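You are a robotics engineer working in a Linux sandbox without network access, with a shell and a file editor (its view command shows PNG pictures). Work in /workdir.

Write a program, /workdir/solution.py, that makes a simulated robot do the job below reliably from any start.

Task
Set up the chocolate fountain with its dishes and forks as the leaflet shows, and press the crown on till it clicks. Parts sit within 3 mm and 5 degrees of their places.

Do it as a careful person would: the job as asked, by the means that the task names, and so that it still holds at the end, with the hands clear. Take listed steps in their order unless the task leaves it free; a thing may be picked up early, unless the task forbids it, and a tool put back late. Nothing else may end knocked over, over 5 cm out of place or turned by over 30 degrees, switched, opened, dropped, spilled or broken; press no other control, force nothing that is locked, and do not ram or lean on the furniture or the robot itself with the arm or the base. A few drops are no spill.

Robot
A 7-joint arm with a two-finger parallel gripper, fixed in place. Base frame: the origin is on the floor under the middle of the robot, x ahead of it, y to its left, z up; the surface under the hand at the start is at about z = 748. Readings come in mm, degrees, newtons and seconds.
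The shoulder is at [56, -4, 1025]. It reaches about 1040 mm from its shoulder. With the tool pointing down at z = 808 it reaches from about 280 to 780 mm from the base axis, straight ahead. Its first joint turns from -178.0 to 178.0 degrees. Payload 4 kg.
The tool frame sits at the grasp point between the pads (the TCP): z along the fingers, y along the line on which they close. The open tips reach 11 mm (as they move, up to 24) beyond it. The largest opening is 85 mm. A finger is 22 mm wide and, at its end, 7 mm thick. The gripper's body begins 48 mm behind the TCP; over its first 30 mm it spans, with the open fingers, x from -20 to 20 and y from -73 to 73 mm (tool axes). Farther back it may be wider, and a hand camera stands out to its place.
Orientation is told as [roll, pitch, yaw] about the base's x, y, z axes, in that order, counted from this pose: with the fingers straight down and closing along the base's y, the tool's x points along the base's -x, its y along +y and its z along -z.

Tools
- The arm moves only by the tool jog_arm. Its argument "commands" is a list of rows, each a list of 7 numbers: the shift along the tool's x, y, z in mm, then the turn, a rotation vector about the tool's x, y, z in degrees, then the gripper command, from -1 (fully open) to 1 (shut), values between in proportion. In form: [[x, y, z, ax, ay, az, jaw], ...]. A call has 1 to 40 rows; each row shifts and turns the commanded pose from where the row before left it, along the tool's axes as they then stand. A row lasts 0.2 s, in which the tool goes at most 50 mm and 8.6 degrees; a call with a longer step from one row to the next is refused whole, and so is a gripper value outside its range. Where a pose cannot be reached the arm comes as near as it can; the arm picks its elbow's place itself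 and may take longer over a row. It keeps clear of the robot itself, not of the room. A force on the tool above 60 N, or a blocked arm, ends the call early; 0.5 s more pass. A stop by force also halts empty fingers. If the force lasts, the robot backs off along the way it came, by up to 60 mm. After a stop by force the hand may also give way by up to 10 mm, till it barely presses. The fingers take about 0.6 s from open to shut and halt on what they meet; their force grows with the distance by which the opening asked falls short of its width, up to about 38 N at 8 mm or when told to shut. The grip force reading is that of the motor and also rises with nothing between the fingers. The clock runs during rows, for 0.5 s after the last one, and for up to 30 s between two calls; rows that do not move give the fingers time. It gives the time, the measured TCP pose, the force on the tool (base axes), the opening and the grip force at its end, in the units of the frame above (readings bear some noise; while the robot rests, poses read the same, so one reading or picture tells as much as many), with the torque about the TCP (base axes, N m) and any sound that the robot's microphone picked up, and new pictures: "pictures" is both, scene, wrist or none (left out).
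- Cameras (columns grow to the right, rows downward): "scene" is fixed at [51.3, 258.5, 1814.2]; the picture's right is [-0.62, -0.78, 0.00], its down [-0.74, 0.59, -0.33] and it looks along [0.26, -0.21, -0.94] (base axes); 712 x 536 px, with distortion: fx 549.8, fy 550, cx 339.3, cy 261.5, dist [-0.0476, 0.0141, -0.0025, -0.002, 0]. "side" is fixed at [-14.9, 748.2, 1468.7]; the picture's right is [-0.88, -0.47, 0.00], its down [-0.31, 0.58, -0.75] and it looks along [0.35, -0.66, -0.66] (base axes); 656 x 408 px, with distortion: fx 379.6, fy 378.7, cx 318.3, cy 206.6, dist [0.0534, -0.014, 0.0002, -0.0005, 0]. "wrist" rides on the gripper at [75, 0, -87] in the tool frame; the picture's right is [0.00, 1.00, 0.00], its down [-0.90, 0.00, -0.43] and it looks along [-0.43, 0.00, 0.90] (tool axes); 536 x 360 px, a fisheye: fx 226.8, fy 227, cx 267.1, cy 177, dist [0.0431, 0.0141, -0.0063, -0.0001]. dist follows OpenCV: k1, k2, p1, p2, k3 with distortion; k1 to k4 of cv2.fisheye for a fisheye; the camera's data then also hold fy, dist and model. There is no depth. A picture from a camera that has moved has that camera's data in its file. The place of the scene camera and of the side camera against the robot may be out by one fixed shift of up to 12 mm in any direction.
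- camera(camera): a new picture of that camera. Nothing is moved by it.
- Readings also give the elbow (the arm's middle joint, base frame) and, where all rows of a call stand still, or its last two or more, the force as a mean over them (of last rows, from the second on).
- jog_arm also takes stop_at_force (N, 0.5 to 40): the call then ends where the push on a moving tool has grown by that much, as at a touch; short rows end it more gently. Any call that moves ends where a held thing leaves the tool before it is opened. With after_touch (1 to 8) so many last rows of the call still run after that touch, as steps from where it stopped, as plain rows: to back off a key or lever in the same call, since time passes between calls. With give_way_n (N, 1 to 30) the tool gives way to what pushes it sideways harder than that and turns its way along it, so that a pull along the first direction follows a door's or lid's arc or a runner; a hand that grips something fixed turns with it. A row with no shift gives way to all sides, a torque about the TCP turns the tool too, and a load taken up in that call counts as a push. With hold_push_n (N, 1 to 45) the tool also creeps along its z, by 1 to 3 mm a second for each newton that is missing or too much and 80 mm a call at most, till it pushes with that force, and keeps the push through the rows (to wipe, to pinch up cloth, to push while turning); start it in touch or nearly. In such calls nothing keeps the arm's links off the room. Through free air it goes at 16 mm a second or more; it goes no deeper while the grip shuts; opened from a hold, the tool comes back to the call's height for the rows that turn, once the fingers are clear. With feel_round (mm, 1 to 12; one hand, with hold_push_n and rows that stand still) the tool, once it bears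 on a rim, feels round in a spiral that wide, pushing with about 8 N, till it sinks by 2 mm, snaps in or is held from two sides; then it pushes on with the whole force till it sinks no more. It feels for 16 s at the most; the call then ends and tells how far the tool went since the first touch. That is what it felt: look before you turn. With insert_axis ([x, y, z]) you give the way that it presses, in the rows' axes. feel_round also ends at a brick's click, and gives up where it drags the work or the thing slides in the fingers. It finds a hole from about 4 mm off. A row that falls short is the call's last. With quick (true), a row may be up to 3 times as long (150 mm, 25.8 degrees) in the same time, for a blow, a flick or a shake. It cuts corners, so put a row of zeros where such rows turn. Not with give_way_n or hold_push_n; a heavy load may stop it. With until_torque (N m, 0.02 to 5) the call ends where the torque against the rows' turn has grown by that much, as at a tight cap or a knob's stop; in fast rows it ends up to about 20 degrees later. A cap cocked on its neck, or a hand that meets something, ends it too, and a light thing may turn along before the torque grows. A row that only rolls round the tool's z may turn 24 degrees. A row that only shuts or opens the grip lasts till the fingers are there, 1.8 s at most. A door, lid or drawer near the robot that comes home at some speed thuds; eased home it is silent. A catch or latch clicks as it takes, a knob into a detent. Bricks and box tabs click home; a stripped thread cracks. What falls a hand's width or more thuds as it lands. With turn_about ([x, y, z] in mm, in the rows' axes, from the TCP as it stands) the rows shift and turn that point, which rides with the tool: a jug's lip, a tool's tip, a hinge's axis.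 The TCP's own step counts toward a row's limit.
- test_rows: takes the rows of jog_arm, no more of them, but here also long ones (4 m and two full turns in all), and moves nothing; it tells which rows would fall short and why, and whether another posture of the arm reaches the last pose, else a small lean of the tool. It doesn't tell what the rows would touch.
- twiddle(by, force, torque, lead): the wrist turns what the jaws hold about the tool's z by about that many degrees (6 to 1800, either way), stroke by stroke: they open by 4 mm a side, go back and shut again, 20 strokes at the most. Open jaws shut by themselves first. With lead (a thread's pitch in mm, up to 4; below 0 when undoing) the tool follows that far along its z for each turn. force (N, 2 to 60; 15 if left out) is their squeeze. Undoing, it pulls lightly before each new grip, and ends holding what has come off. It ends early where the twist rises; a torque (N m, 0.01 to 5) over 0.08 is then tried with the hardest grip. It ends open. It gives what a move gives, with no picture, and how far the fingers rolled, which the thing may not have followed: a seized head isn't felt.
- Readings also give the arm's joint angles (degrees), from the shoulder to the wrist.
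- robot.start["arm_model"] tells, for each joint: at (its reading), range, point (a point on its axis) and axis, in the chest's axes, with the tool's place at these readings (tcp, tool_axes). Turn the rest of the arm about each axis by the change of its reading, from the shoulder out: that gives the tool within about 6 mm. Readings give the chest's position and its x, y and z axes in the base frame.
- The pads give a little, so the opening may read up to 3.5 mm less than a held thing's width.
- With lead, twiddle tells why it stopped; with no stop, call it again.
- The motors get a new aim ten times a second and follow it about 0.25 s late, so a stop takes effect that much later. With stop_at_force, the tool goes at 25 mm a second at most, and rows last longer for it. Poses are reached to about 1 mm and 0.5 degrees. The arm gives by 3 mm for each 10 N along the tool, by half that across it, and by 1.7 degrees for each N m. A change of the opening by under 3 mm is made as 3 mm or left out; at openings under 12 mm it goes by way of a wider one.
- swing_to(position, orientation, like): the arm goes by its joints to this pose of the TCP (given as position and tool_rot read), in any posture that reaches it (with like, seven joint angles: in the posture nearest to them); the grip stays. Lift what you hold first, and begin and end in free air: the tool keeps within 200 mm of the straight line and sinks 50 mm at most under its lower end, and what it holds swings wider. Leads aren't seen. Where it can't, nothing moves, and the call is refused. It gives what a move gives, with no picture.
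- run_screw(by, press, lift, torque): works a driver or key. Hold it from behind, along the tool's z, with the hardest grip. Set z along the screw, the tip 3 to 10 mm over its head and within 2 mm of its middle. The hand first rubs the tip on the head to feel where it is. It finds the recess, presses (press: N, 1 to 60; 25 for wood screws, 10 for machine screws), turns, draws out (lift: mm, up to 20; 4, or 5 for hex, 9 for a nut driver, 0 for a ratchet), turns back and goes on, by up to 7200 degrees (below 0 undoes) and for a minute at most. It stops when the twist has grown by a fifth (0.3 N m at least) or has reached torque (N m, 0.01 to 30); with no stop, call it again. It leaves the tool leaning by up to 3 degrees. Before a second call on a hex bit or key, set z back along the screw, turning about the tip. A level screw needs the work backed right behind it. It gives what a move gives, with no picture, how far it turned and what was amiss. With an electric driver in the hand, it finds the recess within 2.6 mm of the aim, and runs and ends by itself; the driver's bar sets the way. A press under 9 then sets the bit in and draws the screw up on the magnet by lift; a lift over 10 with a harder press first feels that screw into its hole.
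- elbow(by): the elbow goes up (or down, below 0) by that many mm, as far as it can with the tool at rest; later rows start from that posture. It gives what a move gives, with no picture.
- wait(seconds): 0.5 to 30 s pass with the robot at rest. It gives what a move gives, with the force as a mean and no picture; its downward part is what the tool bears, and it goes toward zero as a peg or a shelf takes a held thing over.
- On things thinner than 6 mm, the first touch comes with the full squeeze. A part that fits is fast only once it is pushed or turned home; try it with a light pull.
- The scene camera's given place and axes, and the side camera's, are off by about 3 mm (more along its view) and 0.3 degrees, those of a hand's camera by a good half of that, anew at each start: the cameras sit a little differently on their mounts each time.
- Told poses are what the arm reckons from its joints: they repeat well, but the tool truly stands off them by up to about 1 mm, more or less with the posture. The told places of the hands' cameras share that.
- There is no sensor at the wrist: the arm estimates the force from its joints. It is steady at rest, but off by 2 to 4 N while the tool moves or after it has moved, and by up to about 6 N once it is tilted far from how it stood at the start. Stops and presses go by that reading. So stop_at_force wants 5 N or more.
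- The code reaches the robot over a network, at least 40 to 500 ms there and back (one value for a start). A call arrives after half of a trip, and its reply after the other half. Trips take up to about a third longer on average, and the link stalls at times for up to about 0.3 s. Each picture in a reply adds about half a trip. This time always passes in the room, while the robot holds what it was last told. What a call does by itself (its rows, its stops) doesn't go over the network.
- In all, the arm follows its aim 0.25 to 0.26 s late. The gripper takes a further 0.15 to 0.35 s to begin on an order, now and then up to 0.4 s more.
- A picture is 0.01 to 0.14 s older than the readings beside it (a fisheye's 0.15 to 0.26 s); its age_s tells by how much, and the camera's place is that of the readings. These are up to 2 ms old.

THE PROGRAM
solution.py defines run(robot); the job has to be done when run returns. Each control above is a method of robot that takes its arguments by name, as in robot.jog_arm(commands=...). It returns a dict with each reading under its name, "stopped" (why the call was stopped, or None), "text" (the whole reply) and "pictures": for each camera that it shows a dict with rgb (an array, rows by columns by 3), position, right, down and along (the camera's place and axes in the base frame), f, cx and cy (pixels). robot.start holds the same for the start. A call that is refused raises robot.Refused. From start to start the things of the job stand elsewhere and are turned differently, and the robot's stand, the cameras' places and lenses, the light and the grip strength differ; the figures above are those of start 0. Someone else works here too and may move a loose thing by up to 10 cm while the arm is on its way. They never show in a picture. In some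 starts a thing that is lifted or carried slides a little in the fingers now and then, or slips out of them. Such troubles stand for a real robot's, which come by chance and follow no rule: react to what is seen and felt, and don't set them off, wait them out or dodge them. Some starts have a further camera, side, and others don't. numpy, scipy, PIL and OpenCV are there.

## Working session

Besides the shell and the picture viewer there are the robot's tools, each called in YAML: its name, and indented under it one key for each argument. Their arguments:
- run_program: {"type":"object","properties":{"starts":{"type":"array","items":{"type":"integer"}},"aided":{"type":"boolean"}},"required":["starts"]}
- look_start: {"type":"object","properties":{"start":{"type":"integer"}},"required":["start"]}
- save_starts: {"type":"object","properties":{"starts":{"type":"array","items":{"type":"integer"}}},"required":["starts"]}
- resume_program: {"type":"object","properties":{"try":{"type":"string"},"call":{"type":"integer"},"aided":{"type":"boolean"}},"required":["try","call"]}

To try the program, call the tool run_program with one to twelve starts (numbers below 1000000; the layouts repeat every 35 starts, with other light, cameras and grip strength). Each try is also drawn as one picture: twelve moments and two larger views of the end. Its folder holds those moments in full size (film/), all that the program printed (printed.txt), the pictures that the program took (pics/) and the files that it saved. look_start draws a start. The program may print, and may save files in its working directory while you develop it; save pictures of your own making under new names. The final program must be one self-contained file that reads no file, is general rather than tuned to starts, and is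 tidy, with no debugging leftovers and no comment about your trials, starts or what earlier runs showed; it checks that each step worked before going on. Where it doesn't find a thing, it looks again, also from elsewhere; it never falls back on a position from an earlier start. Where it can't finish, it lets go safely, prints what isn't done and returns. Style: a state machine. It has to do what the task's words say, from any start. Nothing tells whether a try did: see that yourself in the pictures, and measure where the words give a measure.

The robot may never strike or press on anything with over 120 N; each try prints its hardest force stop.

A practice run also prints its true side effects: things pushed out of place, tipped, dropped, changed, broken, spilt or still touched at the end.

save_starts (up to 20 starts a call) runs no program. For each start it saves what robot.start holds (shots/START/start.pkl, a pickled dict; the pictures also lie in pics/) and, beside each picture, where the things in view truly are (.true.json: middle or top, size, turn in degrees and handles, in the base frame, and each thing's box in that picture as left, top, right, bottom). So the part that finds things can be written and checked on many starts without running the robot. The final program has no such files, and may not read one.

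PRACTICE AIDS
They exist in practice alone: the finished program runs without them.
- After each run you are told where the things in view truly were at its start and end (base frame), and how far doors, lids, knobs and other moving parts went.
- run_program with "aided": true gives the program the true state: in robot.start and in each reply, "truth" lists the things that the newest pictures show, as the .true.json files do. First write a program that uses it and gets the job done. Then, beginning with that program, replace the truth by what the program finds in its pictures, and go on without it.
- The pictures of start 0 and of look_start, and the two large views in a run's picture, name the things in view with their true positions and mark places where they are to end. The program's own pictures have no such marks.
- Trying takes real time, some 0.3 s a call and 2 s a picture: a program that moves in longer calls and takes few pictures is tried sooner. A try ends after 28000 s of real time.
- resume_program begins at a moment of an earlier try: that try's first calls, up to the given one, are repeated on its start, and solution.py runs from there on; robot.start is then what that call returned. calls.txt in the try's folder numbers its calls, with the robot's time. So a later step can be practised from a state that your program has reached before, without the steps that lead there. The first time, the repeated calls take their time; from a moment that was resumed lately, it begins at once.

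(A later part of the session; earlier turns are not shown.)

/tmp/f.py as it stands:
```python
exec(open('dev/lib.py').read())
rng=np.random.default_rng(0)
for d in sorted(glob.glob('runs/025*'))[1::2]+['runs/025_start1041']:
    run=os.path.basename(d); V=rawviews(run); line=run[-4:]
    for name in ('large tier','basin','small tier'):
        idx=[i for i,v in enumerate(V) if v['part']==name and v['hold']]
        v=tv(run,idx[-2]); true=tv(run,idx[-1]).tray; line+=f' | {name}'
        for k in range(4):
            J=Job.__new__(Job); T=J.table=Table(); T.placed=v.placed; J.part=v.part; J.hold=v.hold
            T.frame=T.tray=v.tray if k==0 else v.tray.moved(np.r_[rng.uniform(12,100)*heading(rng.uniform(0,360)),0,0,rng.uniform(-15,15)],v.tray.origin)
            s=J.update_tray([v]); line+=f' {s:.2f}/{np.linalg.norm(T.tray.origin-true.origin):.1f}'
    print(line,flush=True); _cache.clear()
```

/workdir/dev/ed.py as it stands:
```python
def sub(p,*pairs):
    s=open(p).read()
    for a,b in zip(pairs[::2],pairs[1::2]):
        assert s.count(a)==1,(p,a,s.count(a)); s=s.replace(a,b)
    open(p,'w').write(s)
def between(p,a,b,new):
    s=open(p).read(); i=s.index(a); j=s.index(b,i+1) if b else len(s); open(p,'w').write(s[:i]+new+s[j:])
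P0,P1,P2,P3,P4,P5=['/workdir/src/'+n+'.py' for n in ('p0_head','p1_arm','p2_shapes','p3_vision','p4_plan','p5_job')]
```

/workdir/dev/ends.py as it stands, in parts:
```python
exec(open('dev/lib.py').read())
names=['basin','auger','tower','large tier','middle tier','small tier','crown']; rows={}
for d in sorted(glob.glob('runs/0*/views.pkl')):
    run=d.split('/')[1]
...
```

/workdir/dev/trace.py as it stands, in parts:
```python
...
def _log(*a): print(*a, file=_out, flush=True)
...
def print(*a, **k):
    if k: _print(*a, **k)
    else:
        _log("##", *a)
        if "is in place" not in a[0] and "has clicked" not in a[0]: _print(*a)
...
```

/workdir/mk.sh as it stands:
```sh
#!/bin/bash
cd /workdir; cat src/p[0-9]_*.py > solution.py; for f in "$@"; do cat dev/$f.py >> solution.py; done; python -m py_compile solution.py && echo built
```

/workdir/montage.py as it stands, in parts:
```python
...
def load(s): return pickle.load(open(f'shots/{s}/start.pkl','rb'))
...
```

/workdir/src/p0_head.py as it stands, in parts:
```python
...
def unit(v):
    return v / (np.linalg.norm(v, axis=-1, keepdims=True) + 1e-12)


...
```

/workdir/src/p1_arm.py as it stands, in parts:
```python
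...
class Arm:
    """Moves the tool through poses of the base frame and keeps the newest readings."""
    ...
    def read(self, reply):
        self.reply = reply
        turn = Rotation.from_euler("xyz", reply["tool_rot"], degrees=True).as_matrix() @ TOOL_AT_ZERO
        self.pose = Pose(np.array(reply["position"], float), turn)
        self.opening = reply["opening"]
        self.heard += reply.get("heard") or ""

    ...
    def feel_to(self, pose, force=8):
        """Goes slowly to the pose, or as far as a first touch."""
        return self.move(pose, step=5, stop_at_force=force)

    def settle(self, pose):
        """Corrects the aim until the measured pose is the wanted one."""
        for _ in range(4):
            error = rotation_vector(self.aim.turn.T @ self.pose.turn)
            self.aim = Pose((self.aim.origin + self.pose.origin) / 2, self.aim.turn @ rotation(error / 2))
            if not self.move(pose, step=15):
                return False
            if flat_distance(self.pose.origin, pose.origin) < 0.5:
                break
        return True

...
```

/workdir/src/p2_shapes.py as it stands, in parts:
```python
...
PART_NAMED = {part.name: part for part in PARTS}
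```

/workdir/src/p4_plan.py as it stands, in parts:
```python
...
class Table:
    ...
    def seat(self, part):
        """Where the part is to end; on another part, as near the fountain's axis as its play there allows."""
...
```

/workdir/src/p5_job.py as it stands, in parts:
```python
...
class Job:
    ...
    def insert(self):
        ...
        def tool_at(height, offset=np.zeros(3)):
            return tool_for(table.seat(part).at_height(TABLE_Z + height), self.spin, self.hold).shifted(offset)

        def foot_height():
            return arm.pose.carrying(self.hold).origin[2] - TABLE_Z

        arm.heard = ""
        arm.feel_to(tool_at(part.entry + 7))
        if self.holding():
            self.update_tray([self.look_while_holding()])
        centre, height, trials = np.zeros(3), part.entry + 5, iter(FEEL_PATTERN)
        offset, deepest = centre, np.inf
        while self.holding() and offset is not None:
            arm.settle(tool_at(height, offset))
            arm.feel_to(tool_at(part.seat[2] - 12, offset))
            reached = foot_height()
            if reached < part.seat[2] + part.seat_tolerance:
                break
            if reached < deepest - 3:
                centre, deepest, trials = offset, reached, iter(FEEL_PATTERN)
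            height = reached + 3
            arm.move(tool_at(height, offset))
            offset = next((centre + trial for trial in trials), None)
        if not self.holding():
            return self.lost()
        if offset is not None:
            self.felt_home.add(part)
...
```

```bash
cd /workdir; for r in 3020 1020 176; do echo == $r; awk '/^FIND_PART basin/,/^CHECK small/' runs/041_start$r/trace.txt | grep -E "held|seated|^INSERT|tray |stopped" | cut -c1-170 | head -42; done; sed -n 60,100p dev/trace.py
```

```text
== 3020
  held 0.69 foot change [ 0.3 -0.5  0.2] swing 0.1 ERR [ 0.5 -0.8  1. ] truetilt 0
  tray True 0.58 [364.1 487.2 748. ] 45.1 ERR [ 0.9 -1.1  0. ]
  held 0.71 foot change [-0.1  0.1 -0. ] swing 0.1 ERR [ 0.6 -1.2  0.4] truetilt 0
  tray True 0.58 [363.8 486.8 747.7] 45.1 ERR [ 0.6 -1.5 -0.3]
  jog 50 {'stop_at_force': 8} [-6.4 -0.4 85.9] tilt 149.6 F [0.9, -2.1, -1.3] w 51.9 stopped in row 8: the force on the tool changed by as much a 
INSERT basin -> CHECK t=121 call 52 cpu 50 J3 -2.4
  tray True 0.68 [364.1 487.6 747.4] 45.1 ERR [ 0.9 -0.7 -0.6]
  seated basin 0.57 [ 0.  -0.5 56.7] tilt 0.0 ERR [ 1.5 -0.7  0.7] truetilt 0
  held 0.69 foot change [0.  0.2 0. ] swing 0.0 ERR [ 0.7 -0.4  0. ] truetilt 0
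  tray True 0.73 [364.1 487.9 747.7] 45.1 ERR [ 0.9 -0.5 -0.3]
  held 0.76 foot change [ 0.1  0.2 -0. ] swing 0.0 ERR [ 0.8 -0.  -0.4] truetilt 0
  tray True 0.74 [363.9 487.4 747.1] 45.1 ERR [ 0.7 -0.9 -0.9]
  jog 80 {'stop_at_force': 8} [ -1.9  -0.6 182.9] tilt 170.5 F [-1.7, -0.7, 3.2] w 15.3 stopped in row 8: the force on the tool changed by as much a 
INSERT auger -> CHECK t=166 call 82 cpu 52 J3 -1.2
  tray True 0.69 [364.1 487.9 747.3] 45.1 ERR [ 0.9 -0.4 -0.7]
  seated auger 0.63 [-0.8 -0.2 59.1] tilt 0.0 ERR [ 0.7 -0.7 -0.9] truetilt 0
  held 0.67 foot change [-0.3 -0.1  0.3] swing 0.0 ERR [-0.5 -0.5  1.1] truetilt 0
  tray True 0.61 [364.4 487.4 747.6] 45.1 ERR [ 1.2 -1.  -0.4]
  held 0.68 foot change [-0.2 -0.   0.1] swing 0.0 ERR [ 0.5 -0.5  0.5] truetilt 0
  tray True 0.64 [364.3 487.7 747.8] 45.1 ERR [ 1.1 -0.6 -0.2]
  jog 108 {'stop_at_force': 8} [ -2.1   0.6 196.4] tilt 164.8 F [-2.3, -2.0, 0.9] w 25.5 stopped in row 30: the force on the tool changed by as much  
INSERT tower -> CHECK t=217 call 110 cpu 60 J3 0.7
  tray True 0.69 [364.2 487.9 747.6] 45.1 ERR [ 1.  -0.5 -0.4]
  seated tower 0.49 [-0.4 -0.3 61.2] tilt 0.0 ERR [ 1.1 -0.6  1.2] truetilt 0
  held 0.64 foot change [-0.2 -0.1 -0. ] swing 0.1 ERR [ 0.1 -0.3  0.1] truetilt 0
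  tray True 0.42 [363.8 487.1 747.8] 45.1 ERR [ 0.6 -1.2 -0.2]
  held 0.66 foot change [0.3 0.  0.3] swing 0.1 ERR [ 0.3 -0.5  0.6] truetilt 0
  tray True 0.46 [364.2 487.3 748.1] 45.1 ERR [ 1.  -1.   0.1]
  jog 139 {'stop_at_force': 8} [ -7.1  -1.7 163.2] tilt 145.2 F [-1.0, 0.5, -1.9] w 44.4 stopped in row 20: the force on the tool changed by as much  
  jog 142 {'stop_at_force': 8} [ -7.3  -2.4 134.4] tilt 144.7 F [-0.8, 1.3, -0.5] w 44.4 stopped in row 9: the force on the tool changed by as much a 
INSERT large tier -> CHECK t=278 call 144 cpu 69 J3 -11.6
  tray True 0.67 [363.9 487.5 747.7] 45.1 ERR [ 0.7 -0.8 -0.3]
  seated large tier 0.49 [ 0.6 -1.8 90.7] tilt 0.0 ERR [-0.4 -0.3  1.2] truetilt 1
  held 0.57 foot change [-0.2 -0.1  0. ] swing 0.0 ERR [ 0.1 -0.2  0.8] truetilt 0
  tray True 0.67 [364.1 487.5 747.8] 45.1 ERR [ 0.9 -0.8 -0.2]
  held 0.60 foot change [-0.1 -0.2 -0. ] swing 0.0 ERR [ 1.  -0.9 -0.2] truetilt 0
  tray True 0.68 [364.4 487.4 747.9] 45.1 ERR [ 1.1 -0.9 -0.1]
  jog 175 {'stop_at_force': 8} [ -4.9  -1.9 166.4] tilt 155.3 F [1.9, -1.2, 0.1] w 37.5 stopped in row 19: the force on the tool changed by as much  
INSERT middle tier -> CHECK t=336 call 177 cpu 77 J3 -17.6
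  tray True 0.69 [364.7 488.4 747.3] 45.1 ERR [ 1.5  0.  -0.7]
  seated middle tier 0.37 [  0.6  -0.3 123.3] tilt 0.0 ERR [1.3 0.6 0.1] truetilt 0
  held 0.65 foot change [-0.3 -0.2  0.1] swing 0.3 ERR [0.4 0.5 0. ] truetilt 0
== 1020
  held 0.64 foot change [-0.1 -0.3  0.2] swing 0.1 ERR [ 0.5 -1.2  0. ] truetilt 0
  tray True 0.59 [398.1 522.7 747.9] 45.2 ERR [-0.1 -0.7 -0.1]
  held 0.69 foot change [-0.2 -0.  -0.3] swing 0.0 ERR [ 0.5 -0.9 -0. ] truetilt 0
  tray True 0.62 [398.2 522.9 747.5] 45.1 ERR [-0.  -0.4 -0.5]
  jog 48 {'stop_at_force': 8} [-5.  -1.1 85.9] tilt 149.6 F [-0.1, 2.2, -1.0] w 52.1 stopped in row 8: the force on the tool changed by as much a 
INSERT basin -> CHECK t=119 call 50 cpu 59 J3 2.1
  tray True 0.69 [398.1 523.3 747.3] 45.2 ERR [-0.1 -0.1 -0.7]
  seated basin 0.53 [-0.7  0.  56.7] tilt 0.0 ERR [-0.4 -0.2  0.7] truetilt 0
  held 0.68 foot change [ 0.4  0.1 -0.2] swing 0.1 ERR [ 0.6 -0.3  0.1] truetilt 0
  tray True 0.74 [398.4 523.4 747.8] 45.2 ERR [ 0.2  0.  -0.2]
  held 0.75 foot change [ 0.2 -0.  -0.2] swing 0.0 ERR [ 0.5 -0.7 -0.3] truetilt 0
  tray True 0.74 [398.4 523.4 748. ] 45.2 ERR [ 0.2  0.1 -0. ]
  jog 81 {'stop_at_force': 8} [ -2.5  -0.1 182.5] tilt 170.0 F [2.1, 0.8, 1.3] w 15.1 stopped in row 8: the force on the tool changed by as much a 
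INSERT auger -> CHECK t=169 call 83 cpu 62 J3 11.0
  tray True 0.68 [398.2 523.7 747.6] 45.2 ERR [ 0.1  0.3 -0.4]
  seated auger 0.50 [ 0.2 -0.4 59.3] tilt 0.0 ERR [ 0.6 -0.5 -0.7] truetilt 0
  held 0.62 foot change [ 0.4 -0.  -0.3] swing 0.0 ERR [ 0.8 -0.5  0.2] truetilt 0
  tray True 0.64 [398.  523.4 747.4] 45.2 ERR [-0.2 -0.  -0.6]
  held 0.61 foot change [-0. -0.  0.] swing 0.0 ERR [ 0.5 -0.  -0.5] truetilt 0
  tray True 0.66 [398.  523.5 747.7] 45.2 ERR [-0.2  0.1 -0.3]
  jog 108 {'stop_at_force': 8} [ -5.   -1.6 196.1] tilt 165.1 F [0.2, 3.0, -0.4] w 25.7 stopped in row 30: the force on the tool changed by as much  
INSERT tower -> CHECK t=224 call 110 cpu 73 J3 11.1
  tray True 0.72 [398.  523.6 747.5] 45.2 ERR [-0.2  0.2 -0.5]
  seated tower 0.49 [-1.8 -0.  60.7] tilt 0.0 ERR [-0.3  0.3  0.7] truetilt 0
  held 0.63 foot change [-0.2  0.  -0. ] swing 0.1 ERR [ 0.1 -0.7 -0.1] truetilt 0
  tray True 0.38 [398.3 522.9 747.8] 45.1 ERR [ 0.1 -0.4 -0.2]
  held 0.62 foot change [ 0.   0.3 -0. ] swing 0.0 ERR [-0.2 -0.4 -0.2] truetilt 0
  tray True 0.47 [397.8 523.2 747.7] 45.1 ERR [-0.4 -0.2 -0.3]
  jog 139 {'stop_at_force': 8} [ -9.   -2.  134.9] tilt 144.8 F [1.0, 2.4, 0.5] w 44.4 stopped in row 26: the force on the tool changed by as much  
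INSERT large tier -> CHECK t=285 call 141 cpu 81 J3 4.0
  tray True 0.70 [397.9 523.3 747.7] 45.2 ERR [-0.3 -0.1 -0.3]
  seated large tier 0.51 [-2.4  0.5 91.1] tilt 0.0 ERR [-0.1 -0.1  1.6] truetilt 0
  held 0.54 foot change [-1.1  0.1  0.3] swing 0.2 ERR [ 0.5 -0.7  1.2] truetilt 0
  tray True 0.66 [398.3 523.1 748. ] 45.2 ERR [ 0.2 -0.2  0. ]
  held 0.58 foot change [ 0.1  0.2 -0.1] swing 0.1 ERR [-0.5 -0.7  0.9] truetilt 0
  tray True 0.69 [398.2 523.2 747.8] 45.2 ERR [ 0.1 -0.2 -0.2]
  jog 172 {'stop_at_force': 8} [ -5.2  -1.5 166.6] tilt 154.9 F [0.6, 4.2, 2.1] w 37.7 stopped in row 19: the force on the tool changed by as much  
INSERT middle tier -> CHECK t=346 call 174 cpu 89 J3 5.7
  tray True 0.69 [398.2 522.9 747.7] 45.1 ERR [ 0.  -0.5 -0.3]
  seated middle tier 0.37 [ -1.7   0.1 124.1] tilt 0.0 ERR [-0.  -0.2  0.9] truetilt 0
  held 0.61 foot change [-0.1 -0.   0.1] swing 0.0 ERR [ 0.2 -0.9  0.4] truetilt 0
  tray True 0.67 [398.2 523.2 748. ] 45.2 ERR [ 0.  -0.1 -0. ]
== 176
  held 0.64 foot change [ 0.7 -0.2  0. ] swing 0.5 ERR [-0.1 -1.   0.9] truetilt 0
  tray True 0.57 [293.1 487.  747.8] 44.9 ERR [ 0.8 -1.2 -0.2]
  held 0.63 foot change [-0.  -0.   0.2] swing 0.1 ERR [-0.1 -0.9  0.3] truetilt 0
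  tray True 0.60 [293.  486.8 748.2] 44.9 ERR [ 0.7 -1.5  0.2]
  jog 51 {'stop_at_force': 8} [-5.4 -2.1 86.1] tilt 149.9 F [0.8, -0.1, 3.3] w 51.5 stopped in row 8: the force on the tool changed by as much a 
INSERT basin -> CHECK t=118 call 53 cpu 51 J3 8.6
  tray True 0.69 [293.2 487.8 747.8] 44.9 ERR [ 0.9 -0.4 -0.2]
  seated basin 0.52 [ 0.5 -1.  57.1] tilt 0.0 ERR [ 1.3 -0.6  1.1] truetilt 0
  held 0.67 foot change [0.1 0.1 0.1] swing 0.1 ERR [ 0.7 -0.5 -0.6] truetilt 0
  tray True 0.70 [293.3 487.6 747.9] 44.8 ERR [ 0.9 -0.7 -0.1]
  held 0.65 foot change [ 0.2 -0.1  0. ] swing 0.0 ERR [ 0.7 -0.1  0.3] truetilt 0
  tray True 0.70 [293.1 487.5 748. ] 44.9 ERR [ 0.8 -0.7 -0. ]
  jog 83 {'stop_at_force': 8} [ -1.7  -0.7 183. ] tilt 170.3 F [-0.8, -1.1, 0.5] w 15.1 stopped in row 8: the force on the tool changed by as much a 
INSERT auger -> CHECK t=166 call 85 cpu 53 J3 2.9
  tray True 0.68 [292.6 488.2 747.2] 44.8 ERR [ 0.2 -0.  -0.8]
  seated auger 0.59 [-0.1 -0.5 59.5] tilt 0.0 ERR [-0.2 -0.3 -0.5] truetilt 0
  held 0.64 foot change [-0.1  0.3  0. ] swing 0.0 ERR [ 0.6 -0.   0.4] truetilt 0
  tray True 0.60 [292.6 487.8 747.6] 44.9 ERR [ 0.3 -0.5 -0.4]
  held 0.64 foot change [-0.  -0.1 -0. ] swing 0.0 ERR [ 0.6 -0.5  0.6] truetilt 0
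  tray True 0.64 [293.1 487.8 748. ] 44.8 ERR [ 0.8 -0.4  0. ]
  jog 110 {'stop_at_force': 8} [ -3.   -1.8 196.9] tilt 165.3 F [-0.4, -0.9, 3.1] w 25.9 stopped in row 30: the force on the tool changed by as much  
INSERT tower -> CHECK t=217 call 112 cpu 61 J3 0.9
  tray True 0.67 [293.3 487.5 747.7] 44.9 ERR [ 0.9 -0.7 -0.3]
  seated tower 0.49 [-1.  -0.7 60.8] tilt 0.0 ERR [ 0.  -0.7  0.8] truetilt 0
  held 0.62 foot change [ 0.3 -0.1  0.3] swing 0.2 ERR [-0.3 -0.9 -0.1] truetilt 0
  tray True 0.46 [292.  487.1 748. ] 44.9 ERR [-0.4 -1.1 -0. ]
  held 0.61 foot change [-0.  -0.   0.1] swing 0.1 ERR [ 0.2 -0.9 -0.2] truetilt 0
  tray True 0.50 [292.2 486.9 748. ] 44.9 ERR [-0.2 -1.3 -0. ]
  jog 139 {'stop_at_force': 8} [ -9.4  -4.4 134.6] tilt 144.9 F [0.2, -1.0, 2.5] w 43.9 stopped in row 26: the force on the tool changed by as much  
INSERT large tier -> CHECK t=274 call 141 cpu 69 J3 -11.9
  tray True 0.67 [293.1 487.3 747.7] 44.9 ERR [ 0.7 -0.9 -0.3]
  seated large tier 0.47 [-2.  -1.3 90.7] tilt 0.0 ERR [ 0.6 -1.   1.2] truetilt 0
  held 0.57 foot change [ 0.4 -0.  -0.2] swing 0.3 ERR [-0.1 -1.5  0.8] truetilt 0
  tray True 0.66 [292.9 487.2 747.8] 44.9 ERR [ 0.5 -1.  -0.2]
  held 0.55 foot change [-0.2 -0.1 -0. ] swing 0.1 ERR [ 0.3 -1.1  0.4] truetilt 0
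  tray True 0.65 [292.8 487.1 747.9] 44.9 ERR [ 0.5 -1.2 -0.1]
  jog 172 {'stop_at_force': 8} [ -4.7  -3.3 196.5] tilt 155.3 F [0.4, -0.4, 1.9] w 37.4 stopped in row 13: the force on the tool changed by as much  
  jog 178 {'stop_at_force': 8} [ -4.2  -3.6 196.2] tilt 155.0 F [-0.3, -0.6, 2.1] w 37.4 stopped in row 4: the force on the tool changed by as much a 
  jog 181 {'stop_at_force': 8} [ -6.4  -2.1 166.7] tilt 154.8 F [1.4, 0.5, 3.8] w 37.4 stopped in row 10: the force on the tool changed by as much  
INSERT middle tier -> CHECK t=344 call 183 cpu 77 J3 -17.2
  tray True 0.67 [293.2 487.5 748.1] 44.9 ERR [ 0.9 -0.7  0.1]
  seated middle tier 0.33 [ -1.   -0.3 124.1] tilt 0.0 ERR [ 0.7 -0.5  0.9] truetilt 0
    if _s is not State.DONE:
        _wrap(Job, _s.name.lower(), lambda r, self, _s=_s: _log(f"{_s.name} {self.part.name if self.part else ''} -> {r.name} t={self.arm.reply['time']:.0f} call {_calls[0]} cpu {_time.process_time():.0f} J3 {self.arm.reply['joint angles'][2]}"))
_depth = [0]
_pick_out = pick_out
def pick_out(part, *a):
    _depth[0] += 1; r = _pick_out(part, *a); _depth[0] -= 1
    (r[0] > 0.4 or not _J[0].part or part is _J[0].part) and _log(f"  search {part.name} {r[0]:.2f} {_fmt(r[1])}{_err(part, r[1])}"); return r
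_wrap(globals(), "measure", lambda r, part, g, v: _depth[0] or _log(f"  measure {r[0]:.2f} {np.array([likeness(part, r[1], [x]) * 100 for x in v]).round()} {_fmt(r[1])}{_err(part, r[1])}"))
_wrap(globals(), "measure_held", lambda r, part, im, h, v: _log(f"  held {r[0]:.2f} foot change {h.local(r[1].origin)} swing {angle_between(h.axis, r[1].axis):.1f}{_err(part, v.tool.carrying(r[1]))}"))
def _tray(r, self, views):
    t = _truth.get("chocolate fountain base"); p = self.table.tray
    held = [] if self.hold is None else [(self.part.shape, views[0].tool.carrying(self.hold))]
    _log(f"  tray {r > TRAY_SEEN} {r:.2f} {p.origin} {azimuth(p.turn[:,0]):.1f}" + (f" ERR {p.world([-40,0,38]) - t['centre']}" if t else ""))
_wrap(Job, "update_tray", _tray)
_wrap(Job, "notice_moves", lambda r, self, v: r and _log("## neighbour moved"))
_wrap(globals(), "calibrate", lambda r, *a: _log("  mount", r[1].round(2).tolist()))
_wrap(Planner, "taking", lambda r, self, part, av: _log("  plan", r, r and hand_angles(tool_for(self.table.loose[part], r.spin, part.hold(r.lean)).turn)))
_print = print
def print(*a, **k):
    if k: _print(*a, **k)
    else:
        _log("##", *a)
        if "is in place" not in a[0] and "has clicked" not in a[0]: _print(*a)
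_run = run
def run(robot):
    try: _run(robot)
    finally: _pickle.dump(_views, open("views.pkl", "wb"))
```

```bash
cd /workdir; cat > dev/drift.py <<'EOF'
exec(open('dev/lib.py').read())
import re
res={}
for d in sorted(glob.glob('runs/0*/views.pkl')):
    run=d.split('/')[1]
    if run<sys.argv[1] or run[:3] in('024','034'): continue
    V=pickle.load(open(d,'rb')); L=open(d.replace('views.pkl','trace.txt')).read().split('\n')
    last=None; jog=None; pend=None
    for l in L:
        if l.startswith('  view'): last=int(l.split()[1])
        m=re.match(r"  jog \d+ \{'stop_at_force': 8\} \[(.*?)\]",l)
        if m: jog=np.array(m[1].split(),float)
        m=re.match(r'INSERT (.*) -> CHECK',l)
        if m:
            v=V[last]; part=PART_NAMED[m[1]]
            if v['hold'] is None or last+1>=len(V): continue
            R=V[last+1]['tray'][1]
            foot=jog+R.T@v['axes']@v['hold'][0]
            aim=np.array(part.seat[:2],float)
            if part.goes_on and part.goes_on in v['placed']:
                c=v['placed'][part.goes_on][0][:2]; aim=max(np.linalg.norm(c)-(part.play if run>='041' else 0),0)*unit(c)
            pend=(part,aim,foot[:2])
        m=re.match(r'  seated (.*?) [\d.]+ \[(.*?)\]',l)
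        if m and pend and m[1]==pend[0].name:
            s=np.array(m[2].split(),float)[:2]
            res.setdefault(m[1],[]).append(np.r_[pend[2]-pend[1],s-pend[2],s-pend[1]]); pend=None
np.set_printoptions(precision=2,suppress=True)
for n,a in res.items():
    a=np.array(a); print(f'{n:17}',len(a),'foot-aim',a[:,:2].mean(0),a[:,:2].std(0),' seated-foot',a[:,2:4].mean(0),a[:,2:4].std(0),' seated-aim',a[:,4:].mean(0),a[:,4:].std(0))
EOF
python dev/drift.py 025; echo; python dev/drift.py 041
```

```text
basin             57 foot-aim [0.52 0.1 ] [0.48 0.43]  seated-foot [-0.61 -0.46] [0.69 0.58]  seated-aim [-0.09 -0.37] [0.5  0.46]
auger             57 foot-aim [0.15 0.  ] [0.46 0.44]  seated-foot [-0.54 -0.07] [0.53 0.61]  seated-aim [-0.39 -0.06] [0.41 0.41]
tower             57 foot-aim [0.24 0.07] [0.72 0.76]  seated-foot [-0.75 -0.23] [0.63 0.83]  seated-aim [-0.51 -0.16] [0.59 0.65]
large tier        57 foot-aim [0.4  0.03] [0.92 0.59]  seated-foot [-0.3   0.02] [0.69 0.64]  seated-aim [0.11 0.05] [0.98 0.62]
middle tier       57 foot-aim [0.59 0.2 ] [0.7  0.45]  seated-foot [-0.44  0.13] [0.66 0.58]  seated-aim [0.14 0.33] [0.6  0.48]
small tier        57 foot-aim [0.47 0.15] [0.37 0.35]  seated-foot [-0.34 -0.1 ] [0.45 0.59]  seated-aim [0.13 0.05] [0.51 0.55]
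crown             57 foot-aim [0.62 0.29] [0.83 0.54]  seated-foot [-0.48 -0.34] [0.78 0.54]  seated-aim [ 0.14 -0.05] [0.59 0.38]
fudge dish        56 foot-aim [ 0.04 -0.02] [0.43 0.37]  seated-foot [ 0.09 -0.16] [0.47 0.43]  seated-aim [ 0.13 -0.18] [0.44 0.46]
banana dish       56 foot-aim [ 0.03 -0.1 ] [0.47 0.43]  seated-foot [0.34 0.27] [0.47 0.58]  seated-aim [0.37 0.16] [0.46 0.51]
marshmallow dish  57 foot-aim [0.02 0.06] [0.54 0.4 ]  seated-foot [-0.02  0.02] [0.49 0.59]  seated-aim [0.   0.07] [0.5  0.49]
strawberry dish   57 foot-aim [ 0.09 -0.04] [0.48 0.4 ]  seated-foot [0.37 0.29] [0.58 0.54]  seated-aim [0.45 0.26] [0.42 0.46]
green fork        57 foot-aim [-0.28 -0.3 ] [0.51 0.55]  seated-foot [-0.11  0.25] [0.71 0.75]  seated-aim [-0.39 -0.05] [0.38 0.42]
blue fork         57 foot-aim [-0.01 -0.15] [0.44 0.45]  seated-foot [0.02 0.01] [0.53 0.6 ]  seated-aim [ 0.   -0.14] [0.32 0.36]
orange fork       57 foot-aim [-0.07  0.19] [0.42 0.42]  seated-foot [0.05 0.18] [0.65 0.54]  seated-aim [-0.02  0.37] [0.44 0.42]
purple fork       57 foot-aim [0.01 0.09] [0.51 0.46]  seated-foot [-0.16  0.26] [0.6  0.83]  seated-aim [-0.16  0.35] [0.34 0.53]

basin             10 foot-aim [0.63 0.1 ] [0.34 0.38]  seated-foot [-0.62 -0.52] [0.49 0.49]  seated-aim [ 0.01 -0.42] [0.5  0.39]
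auger             10 foot-aim [ 0.25 -0.01] [0.38 0.34]  seated-foot [-0.56 -0.29] [0.52 0.42]  seated-aim [-0.31 -0.3 ] [0.38 0.13]
tower             10 foot-aim [ 0.05 -0.1 ] [0.95 0.6 ]  seated-foot [-0.8  -0.23] [0.68 0.54]  seated-aim [-0.75 -0.33] [0.57 0.5 ]
large tier        10 foot-aim [ 0.33 -0.14] [0.85 0.6 ]  seated-foot [-0.43 -0.16] [0.33 0.68]  seated-aim [-0.1  -0.29] [1.01 0.67]
middle tier       10 foot-aim [0.47 0.22] [0.43 0.65]  seated-foot [-0.32 -0.05] [0.62 0.61]  seated-aim [0.15 0.18] [0.43 0.46]
small tier        10 foot-aim [0.64 0.18] [0.37 0.38]  seated-foot [-0.38 -0.3 ] [0.49 0.67]  seated-aim [ 0.26 -0.12] [0.32 0.51]
crown             10 foot-aim [0.83 0.17] [0.79 0.37]  seated-foot [-0.61 -0.23] [0.79 0.45]  seated-aim [ 0.22 -0.06] [0.58 0.51]
fudge dish        10 foot-aim [ 0.09 -0.02] [0.39 0.38]  seated-foot [ 0.06 -0.14] [0.24 0.42]  seated-aim [ 0.15 -0.16] [0.42 0.54]
banana dish       10 foot-aim [ 0.16 -0.19] [0.38 0.37]  seated-foot [0.33 0.29] [0.45 0.54]  seated-aim [0.49 0.1 ] [0.37 0.39]
marshmallow dish  10 foot-aim [-0.09  0.24] [0.43 0.3 ]  seated-foot [-0.1  -0.16] [0.54 0.79]  seated-aim [-0.19  0.08] [0.39 0.63]
strawberry dish   10 foot-aim [-0.  -0.1] [0.45 0.16]  seated-foot [0.29 0.18] [0.31 0.37]  seated-aim [0.29 0.08] [0.29 0.34]
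green fork        10 foot-aim [-0.47 -0.06] [0.5  0.51]  seated-foot [ 0.14 -0.01] [0.74 0.75]  seated-aim [-0.33 -0.07] [0.4  0.32]
blue fork         10 foot-aim [-0.01 -0.1 ] [0.43 0.38]  seated-foot [0.11 0.02] [0.37 0.44]  seated-aim [ 0.1  -0.08] [0.24 0.36]
orange fork       10 foot-aim [-0.12  0.16] [0.48 0.34]  seated-foot [0.26 0.5 ] [0.56 0.44]  seated-aim [0.14 0.66] [0.35 0.35]
purple fork       10 foot-aim [0.02 0.05] [0.46 0.35]  seated-foot [-0.16 -0.02] [0.52 0.65]  seated-aim [-0.14  0.03] [0.26 0.44]
```

```bash
cd /workdir; mkdir -p bak/041; cp src/* bak/041/; cat > /tmp/e.py <<'EOF'
exec(open('dev/ed.py').read())
sub(P1,'''    def settle(self, pose):
        """Corrects the aim until the measured pose is the wanted one."""
        for _ in range(4):
''','''    def settle(self, pose, rounds=4):
        """Corrects the aim until the measured pose is the wanted one."""
        for _ in range(rounds):
''')
sub(P5,'''            arm.settle(tool_at(height, offset))
            arm.feel_to(tool_at(part.seat[2] - 12, offset))
            reached = foot_height()
''','''            arm.settle(tool_at(height, offset))
            nearly_home = tool_at(part.seat[2] + part.seat_tolerance, offset)
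            if not part.play or (arm.feel_to(nearly_home) and arm.settle(nearly_home, rounds=2)):
                arm.feel_to(tool_at(part.seat[2] - 12, offset))
            reached = foot_height()
''')
EOF
python /tmp/e.py; cat >> dev/trace.py <<'EOF'
_settle = Arm.settle
def _settle2(self, pose, rounds=4):
    before = self.pose.origin - pose.origin; f0 = self.reply["force"]; r = _settle(self, pose, rounds)
    if rounds != 4: _log(f"  recentre {_J[0].part.name} {before} -> {self.pose.origin - pose.origin} F {f0} -> {self.reply['force']} {r}")
    return r
Arm.settle = _settle2
EOF
./mk.sh trace; python -c "import solution"
```

```text
built
```

run_program:
  starts: [3020,1020,176,234,1004,3010,1057,1033]
  aided: true

```text
start 3020: the program ran to its end; ended at 836 s after 516 calls; force stops 0; side effects: none; picture: runs/042_start3020/film.png
truly, at the start (base frame, mm): chocolate fountain base middle [335.0, 460.0, 786.0], turned -45.0 degrees; fountain basin middle [124.0, 762.0, 775.0], turned -44.0 degrees; spiral auger middle [618.0, 318.0, 825.0], turned -45.0 degrees; fountain tower middle [554.0, 382.0, 828.0], turned -45.0 degrees; large fountain tier middle [116.0, 565.0, 776.0], turned -44.0 degrees; middle fountain tier middle [2.0, 660.0, 775.0], turned -44.0 degrees; small fountain tier middle [243.0, 672.0, 773.0], turned -44.0 degrees; strawberry dish middle [503.0, 157.0, 780.0], turned -45.0 degrees; marshmallow dish middle [393.0, 239.0, 780.0], turned 26.0 degrees; banana dish middle [552.0, 39.0, 775.0], turned 70.0 degrees; fudge dish middle [457.0, 204.0, 780.0], turned -45.0 degrees; blue dipping fork middle [621.0, 181.0, 814.0], turned -45.0 degrees; green dipping fork middle [527.0, 275.0, 814.0], turned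 -45.0 degrees; orange dipping fork middle [481.0, 321.0, 814.0], turned -45.0 degrees; purple dipping fork middle [574.0, 228.0, 814.0], turned -45.0 degrees; fountain crown middle [682.0, 255.0, 772.0], turned -45.0 degrees
truly, at the end (base frame, mm): chocolate fountain base middle [335.0, 460.0, 786.0], turned -45.0 degrees; fountain basin middle [363.0, 487.0, 819.0], turned -66.0 degrees; spiral auger middle [363.0, 488.0, 873.0], turned -15.0 degrees; fountain tower middle [363.0, 487.0, 876.0], turned -44.0 degrees; large fountain tier middle [364.0, 488.0, 854.0], turned -73.0 degrees; middle fountain tier middle [363.0, 487.0, 886.0], turned -82.0 degrees; small fountain tier middle [363.0, 488.0, 917.0], turned -57.0 degrees; strawberry dish middle [208.0, 467.0, 776.0], turned 37.0 degrees; marshmallow dish middle [252.0, 422.0, 776.0], turned -19.0 degrees; banana dish middle [297.0, 377.0, 776.0], turned -152.0 degrees; fudge dish middle [343.0, 330.0, 776.0], turned 16.0 degrees; blue dipping fork middle [250.0, 528.0, 816.0], turned 9.0 degrees; green dipping fork middle [302.0, 580.0, 816.0], turned -8.0 degrees; orange dipping fork middle [455.0, 427.0, 816.0], turned -36.0 degrees; purple dipping fork middle [403.0, 375.0, 816.0], turned -23.0 degrees; fountain crown middle [363.0, 487.0, 948.0], turned -8.0 degrees
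The fountain is set up.

start 1020: the program ran to its end; ended at 950 s after 523 calls; force stops 0; side effects: none; picture: runs/042_start1020/film.png
truly, at the start (base frame, mm): chocolate fountain base middle [370.0, 495.0, 786.0], turned -45.0 degrees; fountain basin middle [165.0, 799.0, 775.0], turned -45.0 degrees; spiral auger middle [653.0, 349.0, 825.0], turned -45.0 degrees; fountain tower middle [589.0, 413.0, 828.0], turned -45.0 degrees; large fountain tier middle [152.0, 603.0, 776.0], turned -45.0 degrees; middle fountain tier middle [41.0, 700.0, 775.0], turned -45.0 degrees; small fountain tier middle [283.0, 707.0, 773.0], turned -45.0 degrees; strawberry dish middle [538.0, 188.0, 780.0], turned -45.0 degrees; marshmallow dish middle [445.0, 281.0, 780.0], turned -45.0 degrees; banana dish middle [613.0, 62.0, 771.0], turned -149.0 degrees; fudge dish middle [491.0, 235.0, 780.0], turned -45.0 degrees; blue dipping fork middle [655.0, 212.0, 814.0], turned -45.0 degrees; green dipping fork middle [562.0, 305.0, 814.0], turned -45.0 degrees; orange dipping fork middle [515.0, 352.0, 814.0], turned -45.0 degrees; purple dipping fork middle [609.0, 258.0, 814.0], turned -45.0 degrees; fountain crown middle [716.0, 285.0, 772.0], turned -45.0 degrees
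truly, at the end (base frame, mm): chocolate fountain base middle [370.0, 495.0, 786.0], turned -45.0 degrees; fountain basin middle [399.0, 523.0, 819.0], turned -68.0 degrees; spiral auger middle [399.0, 523.0, 873.0], turned -16.0 degrees; fountain tower middle [398.0, 523.0, 876.0], turned -7.0 degrees; large fountain tier middle [398.0, 523.0, 854.0], turned -60.0 degrees; middle fountain tier middle [398.0, 522.0, 886.0], turned -83.0 degrees; small fountain tier middle [398.0, 523.0, 917.0], turned -30.0 degrees; strawberry dish middle [241.0, 503.0, 776.0], turned 30.0 degrees; marshmallow dish middle [287.0, 458.0, 776.0], turned -90.0 degrees; banana dish middle [332.0, 412.0, 776.0], turned -87.0 degrees; fudge dish middle [378.0, 367.0, 776.0], turned 15.0 degrees; blue dipping fork middle [286.0, 563.0, 816.0], turned 0.0 degrees; green dipping fork middle [338.0, 615.0, 816.0], turned -11.0 degrees; orange dipping fork middle [491.0, 463.0, 816.0], turned -37.0 degrees; purple dipping fork middle [438.0, 410.0, 816.0], turned -23.0 degrees; fountain crown middle [398.0, 523.0, 948.0], turned -7.0 degrees
The fountain is set up.

start 176: the program ran to its end; ended at 863 s after 514 calls; force stops 0; side effects: none; picture: runs/042_start176/film.png
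truly, at the start (base frame, mm): chocolate fountain base middle [264.0, 460.0, 786.0], turned -45.0 degrees; fountain basin middle [47.0, 760.0, 775.0], turned -43.0 degrees; spiral auger middle [547.0, 318.0, 825.0], turned -45.0 degrees; fountain tower middle [484.0, 382.0, 828.0], turned -45.0 degrees; large fountain tier middle [41.0, 563.0, 776.0], turned -43.0 degrees; middle fountain tier middle [-74.0, 656.0, 775.0], turned -43.0 degrees; small fountain tier middle [167.0, 673.0, 773.0], turned -43.0 degrees; strawberry dish middle [368.0, 159.0, 780.0], turned 124.0 degrees; marshmallow dish middle [323.0, 238.0, 780.0], turned -45.0 degrees; banana dish middle [479.0, 110.0, 780.0], turned -45.0 degrees; fudge dish middle [427.0, 62.0, 774.0], turned -63.0 degrees; blue dipping fork middle [550.0, 181.0, 814.0], turned -45.0 degrees; green dipping fork middle [457.0, 275.0, 814.0], turned -45.0 degrees; orange dipping fork middle [410.0, 321.0, 814.0], turned -45.0 degrees; purple dipping fork middle [503.0, 228.0, 814.0], turned -45.0 degrees; fountain crown middle [611.0, 255.0, 772.0], turned -45.0 degrees
truly, at the end (base frame, mm): chocolate fountain base middle [264.0, 460.0, 786.0], turned -45.0 degrees; fountain basin middle [293.0, 487.0, 819.0], turned -66.0 degrees; spiral auger middle [293.0, 488.0, 873.0], turned -7.0 degrees; fountain tower middle [293.0, 488.0, 876.0], turned -24.0 degrees; large fountain tier middle [293.0, 488.0, 854.0], turned -66.0 degrees; middle fountain tier middle [293.0, 489.0, 886.0], turned -76.0 degrees; small fountain tier middle [293.0, 489.0, 917.0], turned -58.0 degrees; strawberry dish middle [136.0, 467.0, 776.0], turned -168.0 degrees; marshmallow dish middle [181.0, 420.0, 776.0], turned 15.0 degrees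; banana dish middle [227.0, 376.0, 776.0], turned 46.0 degrees; fudge dish middle [272.0, 332.0, 776.0], turned -37.0 degrees; blue dipping fork middle [179.0, 527.0, 816.0], turned 6.0 degrees; green dipping fork middle [232.0, 580.0, 816.0], turned -9.0 degrees; orange dipping fork middle [384.0, 427.0, 816.0], turned -38.0 degrees; purple dipping fork middle [332.0, 375.0, 816.0], turned -23.0 degrees; fountain crown middle [293.0, 488.0, 948.0], turned 0.0 degrees
The fountain is set up.

start 234: the program ran to its end; ended at 803 s after 498 calls; force stops 0; side effects: none; picture: runs/042_start234/film.png
truly, at the start (base frame, mm): chocolate fountain base middle [335.0, 460.0, 786.0], turned -45.0 degrees; fountain basin middle [118.0, 763.0, 775.0], turned -43.0 degrees; spiral auger middle [618.0, 318.0, 825.0], turned -45.0 degrees; fountain tower middle [554.0, 382.0, 828.0], turned -45.0 degrees; large fountain tier middle [114.0, 566.0, 776.0], turned -43.0 degrees; middle fountain tier middle [-31.0, 617.0, 775.0], turned 16.0 degrees; small fountain tier middle [239.0, 676.0, 773.0], turned -43.0 degrees; strawberry dish middle [419.0, 185.0, 780.0], turned 20.0 degrees; marshmallow dish middle [382.0, 256.0, 780.0], turned -122.0 degrees; banana dish middle [541.0, 82.0, 780.0], turned 143.0 degrees; fudge dish middle [459.0, 100.0, 774.0], turned 128.0 degrees; blue dipping fork middle [621.0, 181.0, 814.0], turned -45.0 degrees; green dipping fork middle [527.0, 275.0, 814.0], turned -45.0 degrees; orange dipping fork middle [481.0, 321.0, 814.0], turned -45.0 degrees; purple dipping fork middle [574.0, 228.0, 814.0], turned -45.0 degrees; fountain crown middle [682.0, 255.0, 772.0], turned -45.0 degrees
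truly, at the end (base frame, mm): chocolate fountain base middle [335.0, 460.0, 786.0], turned -45.0 degrees; fountain basin middle [364.0, 488.0, 819.0], turned -65.0 degrees; spiral auger middle [364.0, 488.0, 873.0], turned -14.0 degrees; fountain tower middle [365.0, 488.0, 876.0], turned -15.0 degrees; large fountain tier middle [365.0, 487.0, 854.0], turned -57.0 degrees; middle fountain tier middle [365.0, 488.0, 886.0], turned -21.0 degrees; small fountain tier middle [365.0, 488.0, 917.0], turned -56.0 degrees; strawberry dish middle [206.0, 468.0, 776.0], turned 88.0 degrees; marshmallow dish middle [251.0, 421.0, 776.0], turned -168.0 degrees; banana dish middle [297.0, 376.0, 776.0], turned -119.0 degrees; fudge dish middle [342.0, 331.0, 776.0], turned 150.0 degrees; blue dipping fork middle [250.0, 528.0, 816.0], turned 8.0 degrees; green dipping fork middle [303.0, 580.0, 816.0], turned -10.0 degrees; orange dipping fork middle [455.0, 427.0, 816.0], turned -37.0 degrees; purple dipping fork middle [403.0, 375.0, 816.0], turned -23.0 degrees; fountain crown middle [365.0, 488.0, 948.0], turned -7.0 degrees
The fountain is set up.

start 1004: the program ran to its end; ended at 878 s after 517 calls; force stops 0; side effects: none; picture: runs/042_start1004/film.png
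truly, at the start (base frame, mm): chocolate fountain base middle [335.0, 460.0, 786.0], turned -45.0 degrees; fountain basin middle [118.0, 763.0, 775.0], turned -43.0 degrees; spiral auger middle [618.0, 318.0, 825.0], turned -45.0 degrees; fountain tower middle [554.0, 382.0, 828.0], turned -45.0 degrees; large fountain tier middle [114.0, 566.0, 776.0], turned -43.0 degrees; middle fountain tier middle [-31.0, 617.0, 775.0], turned 16.0 degrees; small fountain tier middle [239.0, 676.0, 773.0], turned -43.0 degrees; strawberry dish middle [419.0, 185.0, 780.0], turned 20.0 degrees; marshmallow dish middle [382.0, 256.0, 780.0], turned -122.0 degrees; banana dish middle [541.0, 82.0, 780.0], turned 143.0 degrees; fudge dish middle [459.0, 100.0, 774.0], turned 128.0 degrees; blue dipping fork middle [621.0, 181.0, 814.0], turned -45.0 degrees; green dipping fork middle [527.0, 275.0, 814.0], turned -45.0 degrees; orange dipping fork middle [481.0, 321.0, 814.0], turned -45.0 degrees; purple dipping fork middle [574.0, 228.0, 814.0], turned -45.0 degrees; fountain crown middle [682.0, 255.0, 772.0], turned -45.0 degrees
truly, at the end (base frame, mm): chocolate fountain base middle [335.0, 460.0, 786.0], turned -45.0 degrees; fountain basin middle [364.0, 488.0, 819.0], turned -66.0 degrees; spiral auger middle [364.0, 488.0, 873.0], turned -17.0 degrees; fountain tower middle [365.0, 488.0, 876.0], turned 0.0 degrees; large fountain tier middle [365.0, 488.0, 854.0], turned -80.0 degrees; middle fountain tier middle [364.0, 488.0, 886.0], turned -21.0 degrees; small fountain tier middle [364.0, 488.0, 917.0], turned -78.0 degrees; strawberry dish middle [206.0, 468.0, 776.0], turned 95.0 degrees; marshmallow dish middle [252.0, 421.0, 776.0], turned -70.0 degrees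; banana dish middle [297.0, 375.0, 776.0], turned -120.0 degrees; fudge dish middle [342.0, 332.0, 776.0], turned 148.0 degrees; blue dipping fork middle [250.0, 528.0, 816.0], turned 8.0 degrees; green dipping fork middle [302.0, 580.0, 816.0], turned -8.0 degrees; orange dipping fork middle [455.0, 427.0, 816.0], turned -37.0 degrees; purple dipping fork middle [403.0, 375.0, 816.0], turned -25.0 degrees; fountain crown middle [365.0, 488.0, 948.0], turned -8.0 degrees
The fountain is set up.

start 3010: the program ran to its end; ended at 1204 s after 626 calls; force stops 0; side effects: none; picture: runs/042_start3010/film.png
truly, at the start (base frame, mm): chocolate fountain base middle [412.0, 38.0, 786.0], turned -90.0 degrees; fountain basin middle [470.0, 396.0, 775.0], turned -88.0 degrees; spiral auger middle [505.0, -262.0, 825.0], turned -88.0 degrees; fountain tower middle [502.0, -172.0, 828.0], turned -88.0 degrees; large fountain tier middle [327.0, 260.0, 776.0], turned -88.0 degrees; middle fountain tier middle [266.0, 430.0, 773.0], turned 28.0 degrees; small fountain tier middle [494.0, 249.0, 773.0], turned -88.0 degrees; strawberry dish middle [311.0, -301.0, 780.0], turned -88.0 degrees; marshmallow dish middle [307.0, -169.0, 780.0], turned -88.0 degrees; banana dish middle [313.0, -367.0, 780.0], turned -88.0 degrees; fudge dish middle [309.0, -235.0, 780.0], turned -88.0 degrees; blue dipping fork middle [413.0, -364.0, 814.0], turned -88.0 degrees; green dipping fork middle [409.0, -232.0, 814.0], turned -88.0 degrees; orange dipping fork middle [406.0, -166.0, 814.0], turned -88.0 degrees; purple dipping fork middle [411.0, -298.0, 814.0], turned -88.0 degrees; fountain crown middle [245.0, -310.0, 766.0], turned -75.0 degrees
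truly, at the end (base frame, mm): chocolate fountain base middle [412.0, 38.0, 786.0], turned -90.0 degrees; fountain basin middle [452.0, 37.0, 819.0], turned -148.0 degrees; spiral auger middle [452.0, 38.0, 873.0], turned -50.0 degrees; fountain tower middle [453.0, 38.0, 876.0], turned -77.0 degrees; large fountain tier middle [452.0, 38.0, 854.0], turned -58.0 degrees; middle fountain tier middle [453.0, 38.0, 886.0], turned -29.0 degrees; small fountain tier middle [453.0, 38.0, 917.0], turned -101.0 degrees; strawberry dish middle [327.0, 135.0, 776.0], turned 25.0 degrees; marshmallow dish middle [327.0, 70.0, 776.0], turned -88.0 degrees; banana dish middle [327.0, 6.0, 776.0], turned 25.0 degrees; fudge dish middle [326.0, -58.0, 776.0], turned -50.0 degrees; blue dipping fork middle [400.0, 146.0, 816.0], turned -22.0 degrees; green dipping fork middle [474.0, 146.0, 816.0], turned -35.0 degrees; orange dipping fork middle [474.0, -70.0, 816.0], turned -75.0 degrees; purple dipping fork middle [400.0, -70.0, 816.0], turned -67.0 degrees; fountain crown middle [453.0, 38.0, 948.0], turned -46.0 degrees
The fountain is set up.

start 1057: the program ran to its end; ended at 1023 s after 536 calls; force stops 0; side effects: none; picture: runs/042_start1057/film.png
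truly, at the start (base frame, mm): chocolate fountain base middle [264.0, 389.0, 786.0], turned -45.0 degrees; fountain basin middle [59.0, 693.0, 775.0], turned -45.0 degrees; spiral auger middle [547.0, 248.0, 825.0], turned -45.0 degrees; fountain tower middle [484.0, 311.0, 828.0], turned -45.0 degrees; large fountain tier middle [46.0, 496.0, 776.0], turned -45.0 degrees; middle fountain tier middle [-65.0, 594.0, 775.0], turned -45.0 degrees; small fountain tier middle [177.0, 601.0, 773.0], turned -45.0 degrees; strawberry dish middle [433.0, 86.0, 780.0], turned -45.0 degrees; marshmallow dish middle [275.0, 144.0, 774.0], turned -172.0 degrees; banana dish middle [467.0, 6.0, 780.0], turned -44.0 degrees; fudge dish middle [386.0, 133.0, 780.0], turned -45.0 degrees; blue dipping fork middle [550.0, 111.0, 814.0], turned -45.0 degrees; green dipping fork middle [457.0, 204.0, 814.0], turned -45.0 degrees; orange dipping fork middle [410.0, 250.0, 814.0], turned -45.0 degrees; purple dipping fork middle [503.0, 157.0, 814.0], turned -45.0 degrees; fountain crown middle [611.0, 184.0, 772.0], turned -45.0 degrees
truly, at the end (base frame, mm): chocolate fountain base middle [264.0, 389.0, 786.0], turned -45.0 degrees; fountain basin middle [293.0, 417.0, 819.0], turned -76.0 degrees; spiral auger middle [293.0, 417.0, 873.0], turned -16.0 degrees; fountain tower middle [293.0, 417.0, 876.0], turned 1.0 degrees; large fountain tier middle [293.0, 417.0, 854.0], turned -81.0 degrees; middle fountain tier middle [293.0, 417.0, 886.0], turned -93.0 degrees; small fountain tier middle [293.0, 417.0, 917.0], turned -68.0 degrees; strawberry dish middle [136.0, 396.0, 776.0], turned 45.0 degrees; marshmallow dish middle [180.0, 351.0, 776.0], turned -67.0 degrees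; banana dish middle [227.0, 305.0, 776.0], turned 61.0 degrees; fudge dish middle [272.0, 260.0, 776.0], turned 15.0 degrees; blue dipping fork middle [180.0, 457.0, 816.0], turned 15.0 degrees; green dipping fork middle [232.0, 509.0, 816.0], turned -9.0 degrees; orange dipping fork middle [385.0, 357.0, 816.0], turned -38.0 degrees; purple dipping fork middle [332.0, 304.0, 816.0], turned -23.0 degrees; fountain crown middle [293.0, 417.0, 948.0], turned -9.0 degrees
The fountain is set up.

start 1033: the program ran to its end; ended at 941 s after 518 calls; force stops 0; side effects: none; picture: runs/042_start1033/film.png
truly, at the start (base frame, mm): chocolate fountain base middle [229.0, 495.0, 786.0], turned -45.0 degrees; fountain basin middle [24.0, 799.0, 775.0], turned -45.0 degrees; spiral auger middle [512.0, 354.0, 825.0], turned -45.0 degrees; fountain tower middle [448.0, 417.0, 828.0], turned -45.0 degrees; large fountain tier middle [11.0, 602.0, 776.0], turned -45.0 degrees; middle fountain tier middle [-101.0, 700.0, 775.0], turned -45.0 degrees; small fountain tier middle [141.0, 707.0, 773.0], turned -45.0 degrees; strawberry dish middle [438.0, 91.0, 780.0], turned 139.0 degrees; marshmallow dish middle [304.0, 286.0, 780.0], turned -45.0 degrees; banana dish middle [332.0, 159.0, 774.0], turned -120.0 degrees; fudge dish middle [351.0, 239.0, 780.0], turned -45.0 degrees; blue dipping fork middle [515.0, 217.0, 814.0], turned -45.0 degrees; green dipping fork middle [421.0, 310.0, 814.0], turned -45.0 degrees; orange dipping fork middle [375.0, 357.0, 814.0], turned -45.0 degrees; purple dipping fork middle [468.0, 263.0, 814.0], turned -45.0 degrees; fountain crown middle [575.0, 290.0, 772.0], turned -45.0 degrees
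truly, at the end (base frame, mm): chocolate fountain base middle [229.0, 495.0, 786.0], turned -45.0 degrees; fountain basin middle [257.0, 523.0, 819.0], turned -60.0 degrees; spiral auger middle [257.0, 523.0, 873.0], turned -14.0 degrees; fountain tower middle [257.0, 523.0, 876.0], turned -8.0 degrees; large fountain tier middle [257.0, 523.0, 854.0], turned -83.0 degrees; middle fountain tier middle [256.0, 522.0, 886.0], turned -78.0 degrees; small fountain tier middle [257.0, 523.0, 917.0], turned -64.0 degrees; strawberry dish middle [101.0, 502.0, 776.0], turned -131.0 degrees; marshmallow dish middle [146.0, 457.0, 776.0], turned -1.0 degrees; banana dish middle [191.0, 412.0, 776.0], turned -56.0 degrees; fudge dish middle [237.0, 366.0, 776.0], turned 23.0 degrees; blue dipping fork middle [144.0, 563.0, 816.0], turned 13.0 degrees; green dipping fork middle [196.0, 615.0, 816.0], turned -7.0 degrees; orange dipping fork middle [349.0, 463.0, 816.0], turned -30.0 degrees; purple dipping fork middle [297.0, 410.0, 816.0], turned -15.0 degrees; fountain crown middle [257.0, 523.0, 948.0], turned 0.0 degrees
The fountain is set up.
```

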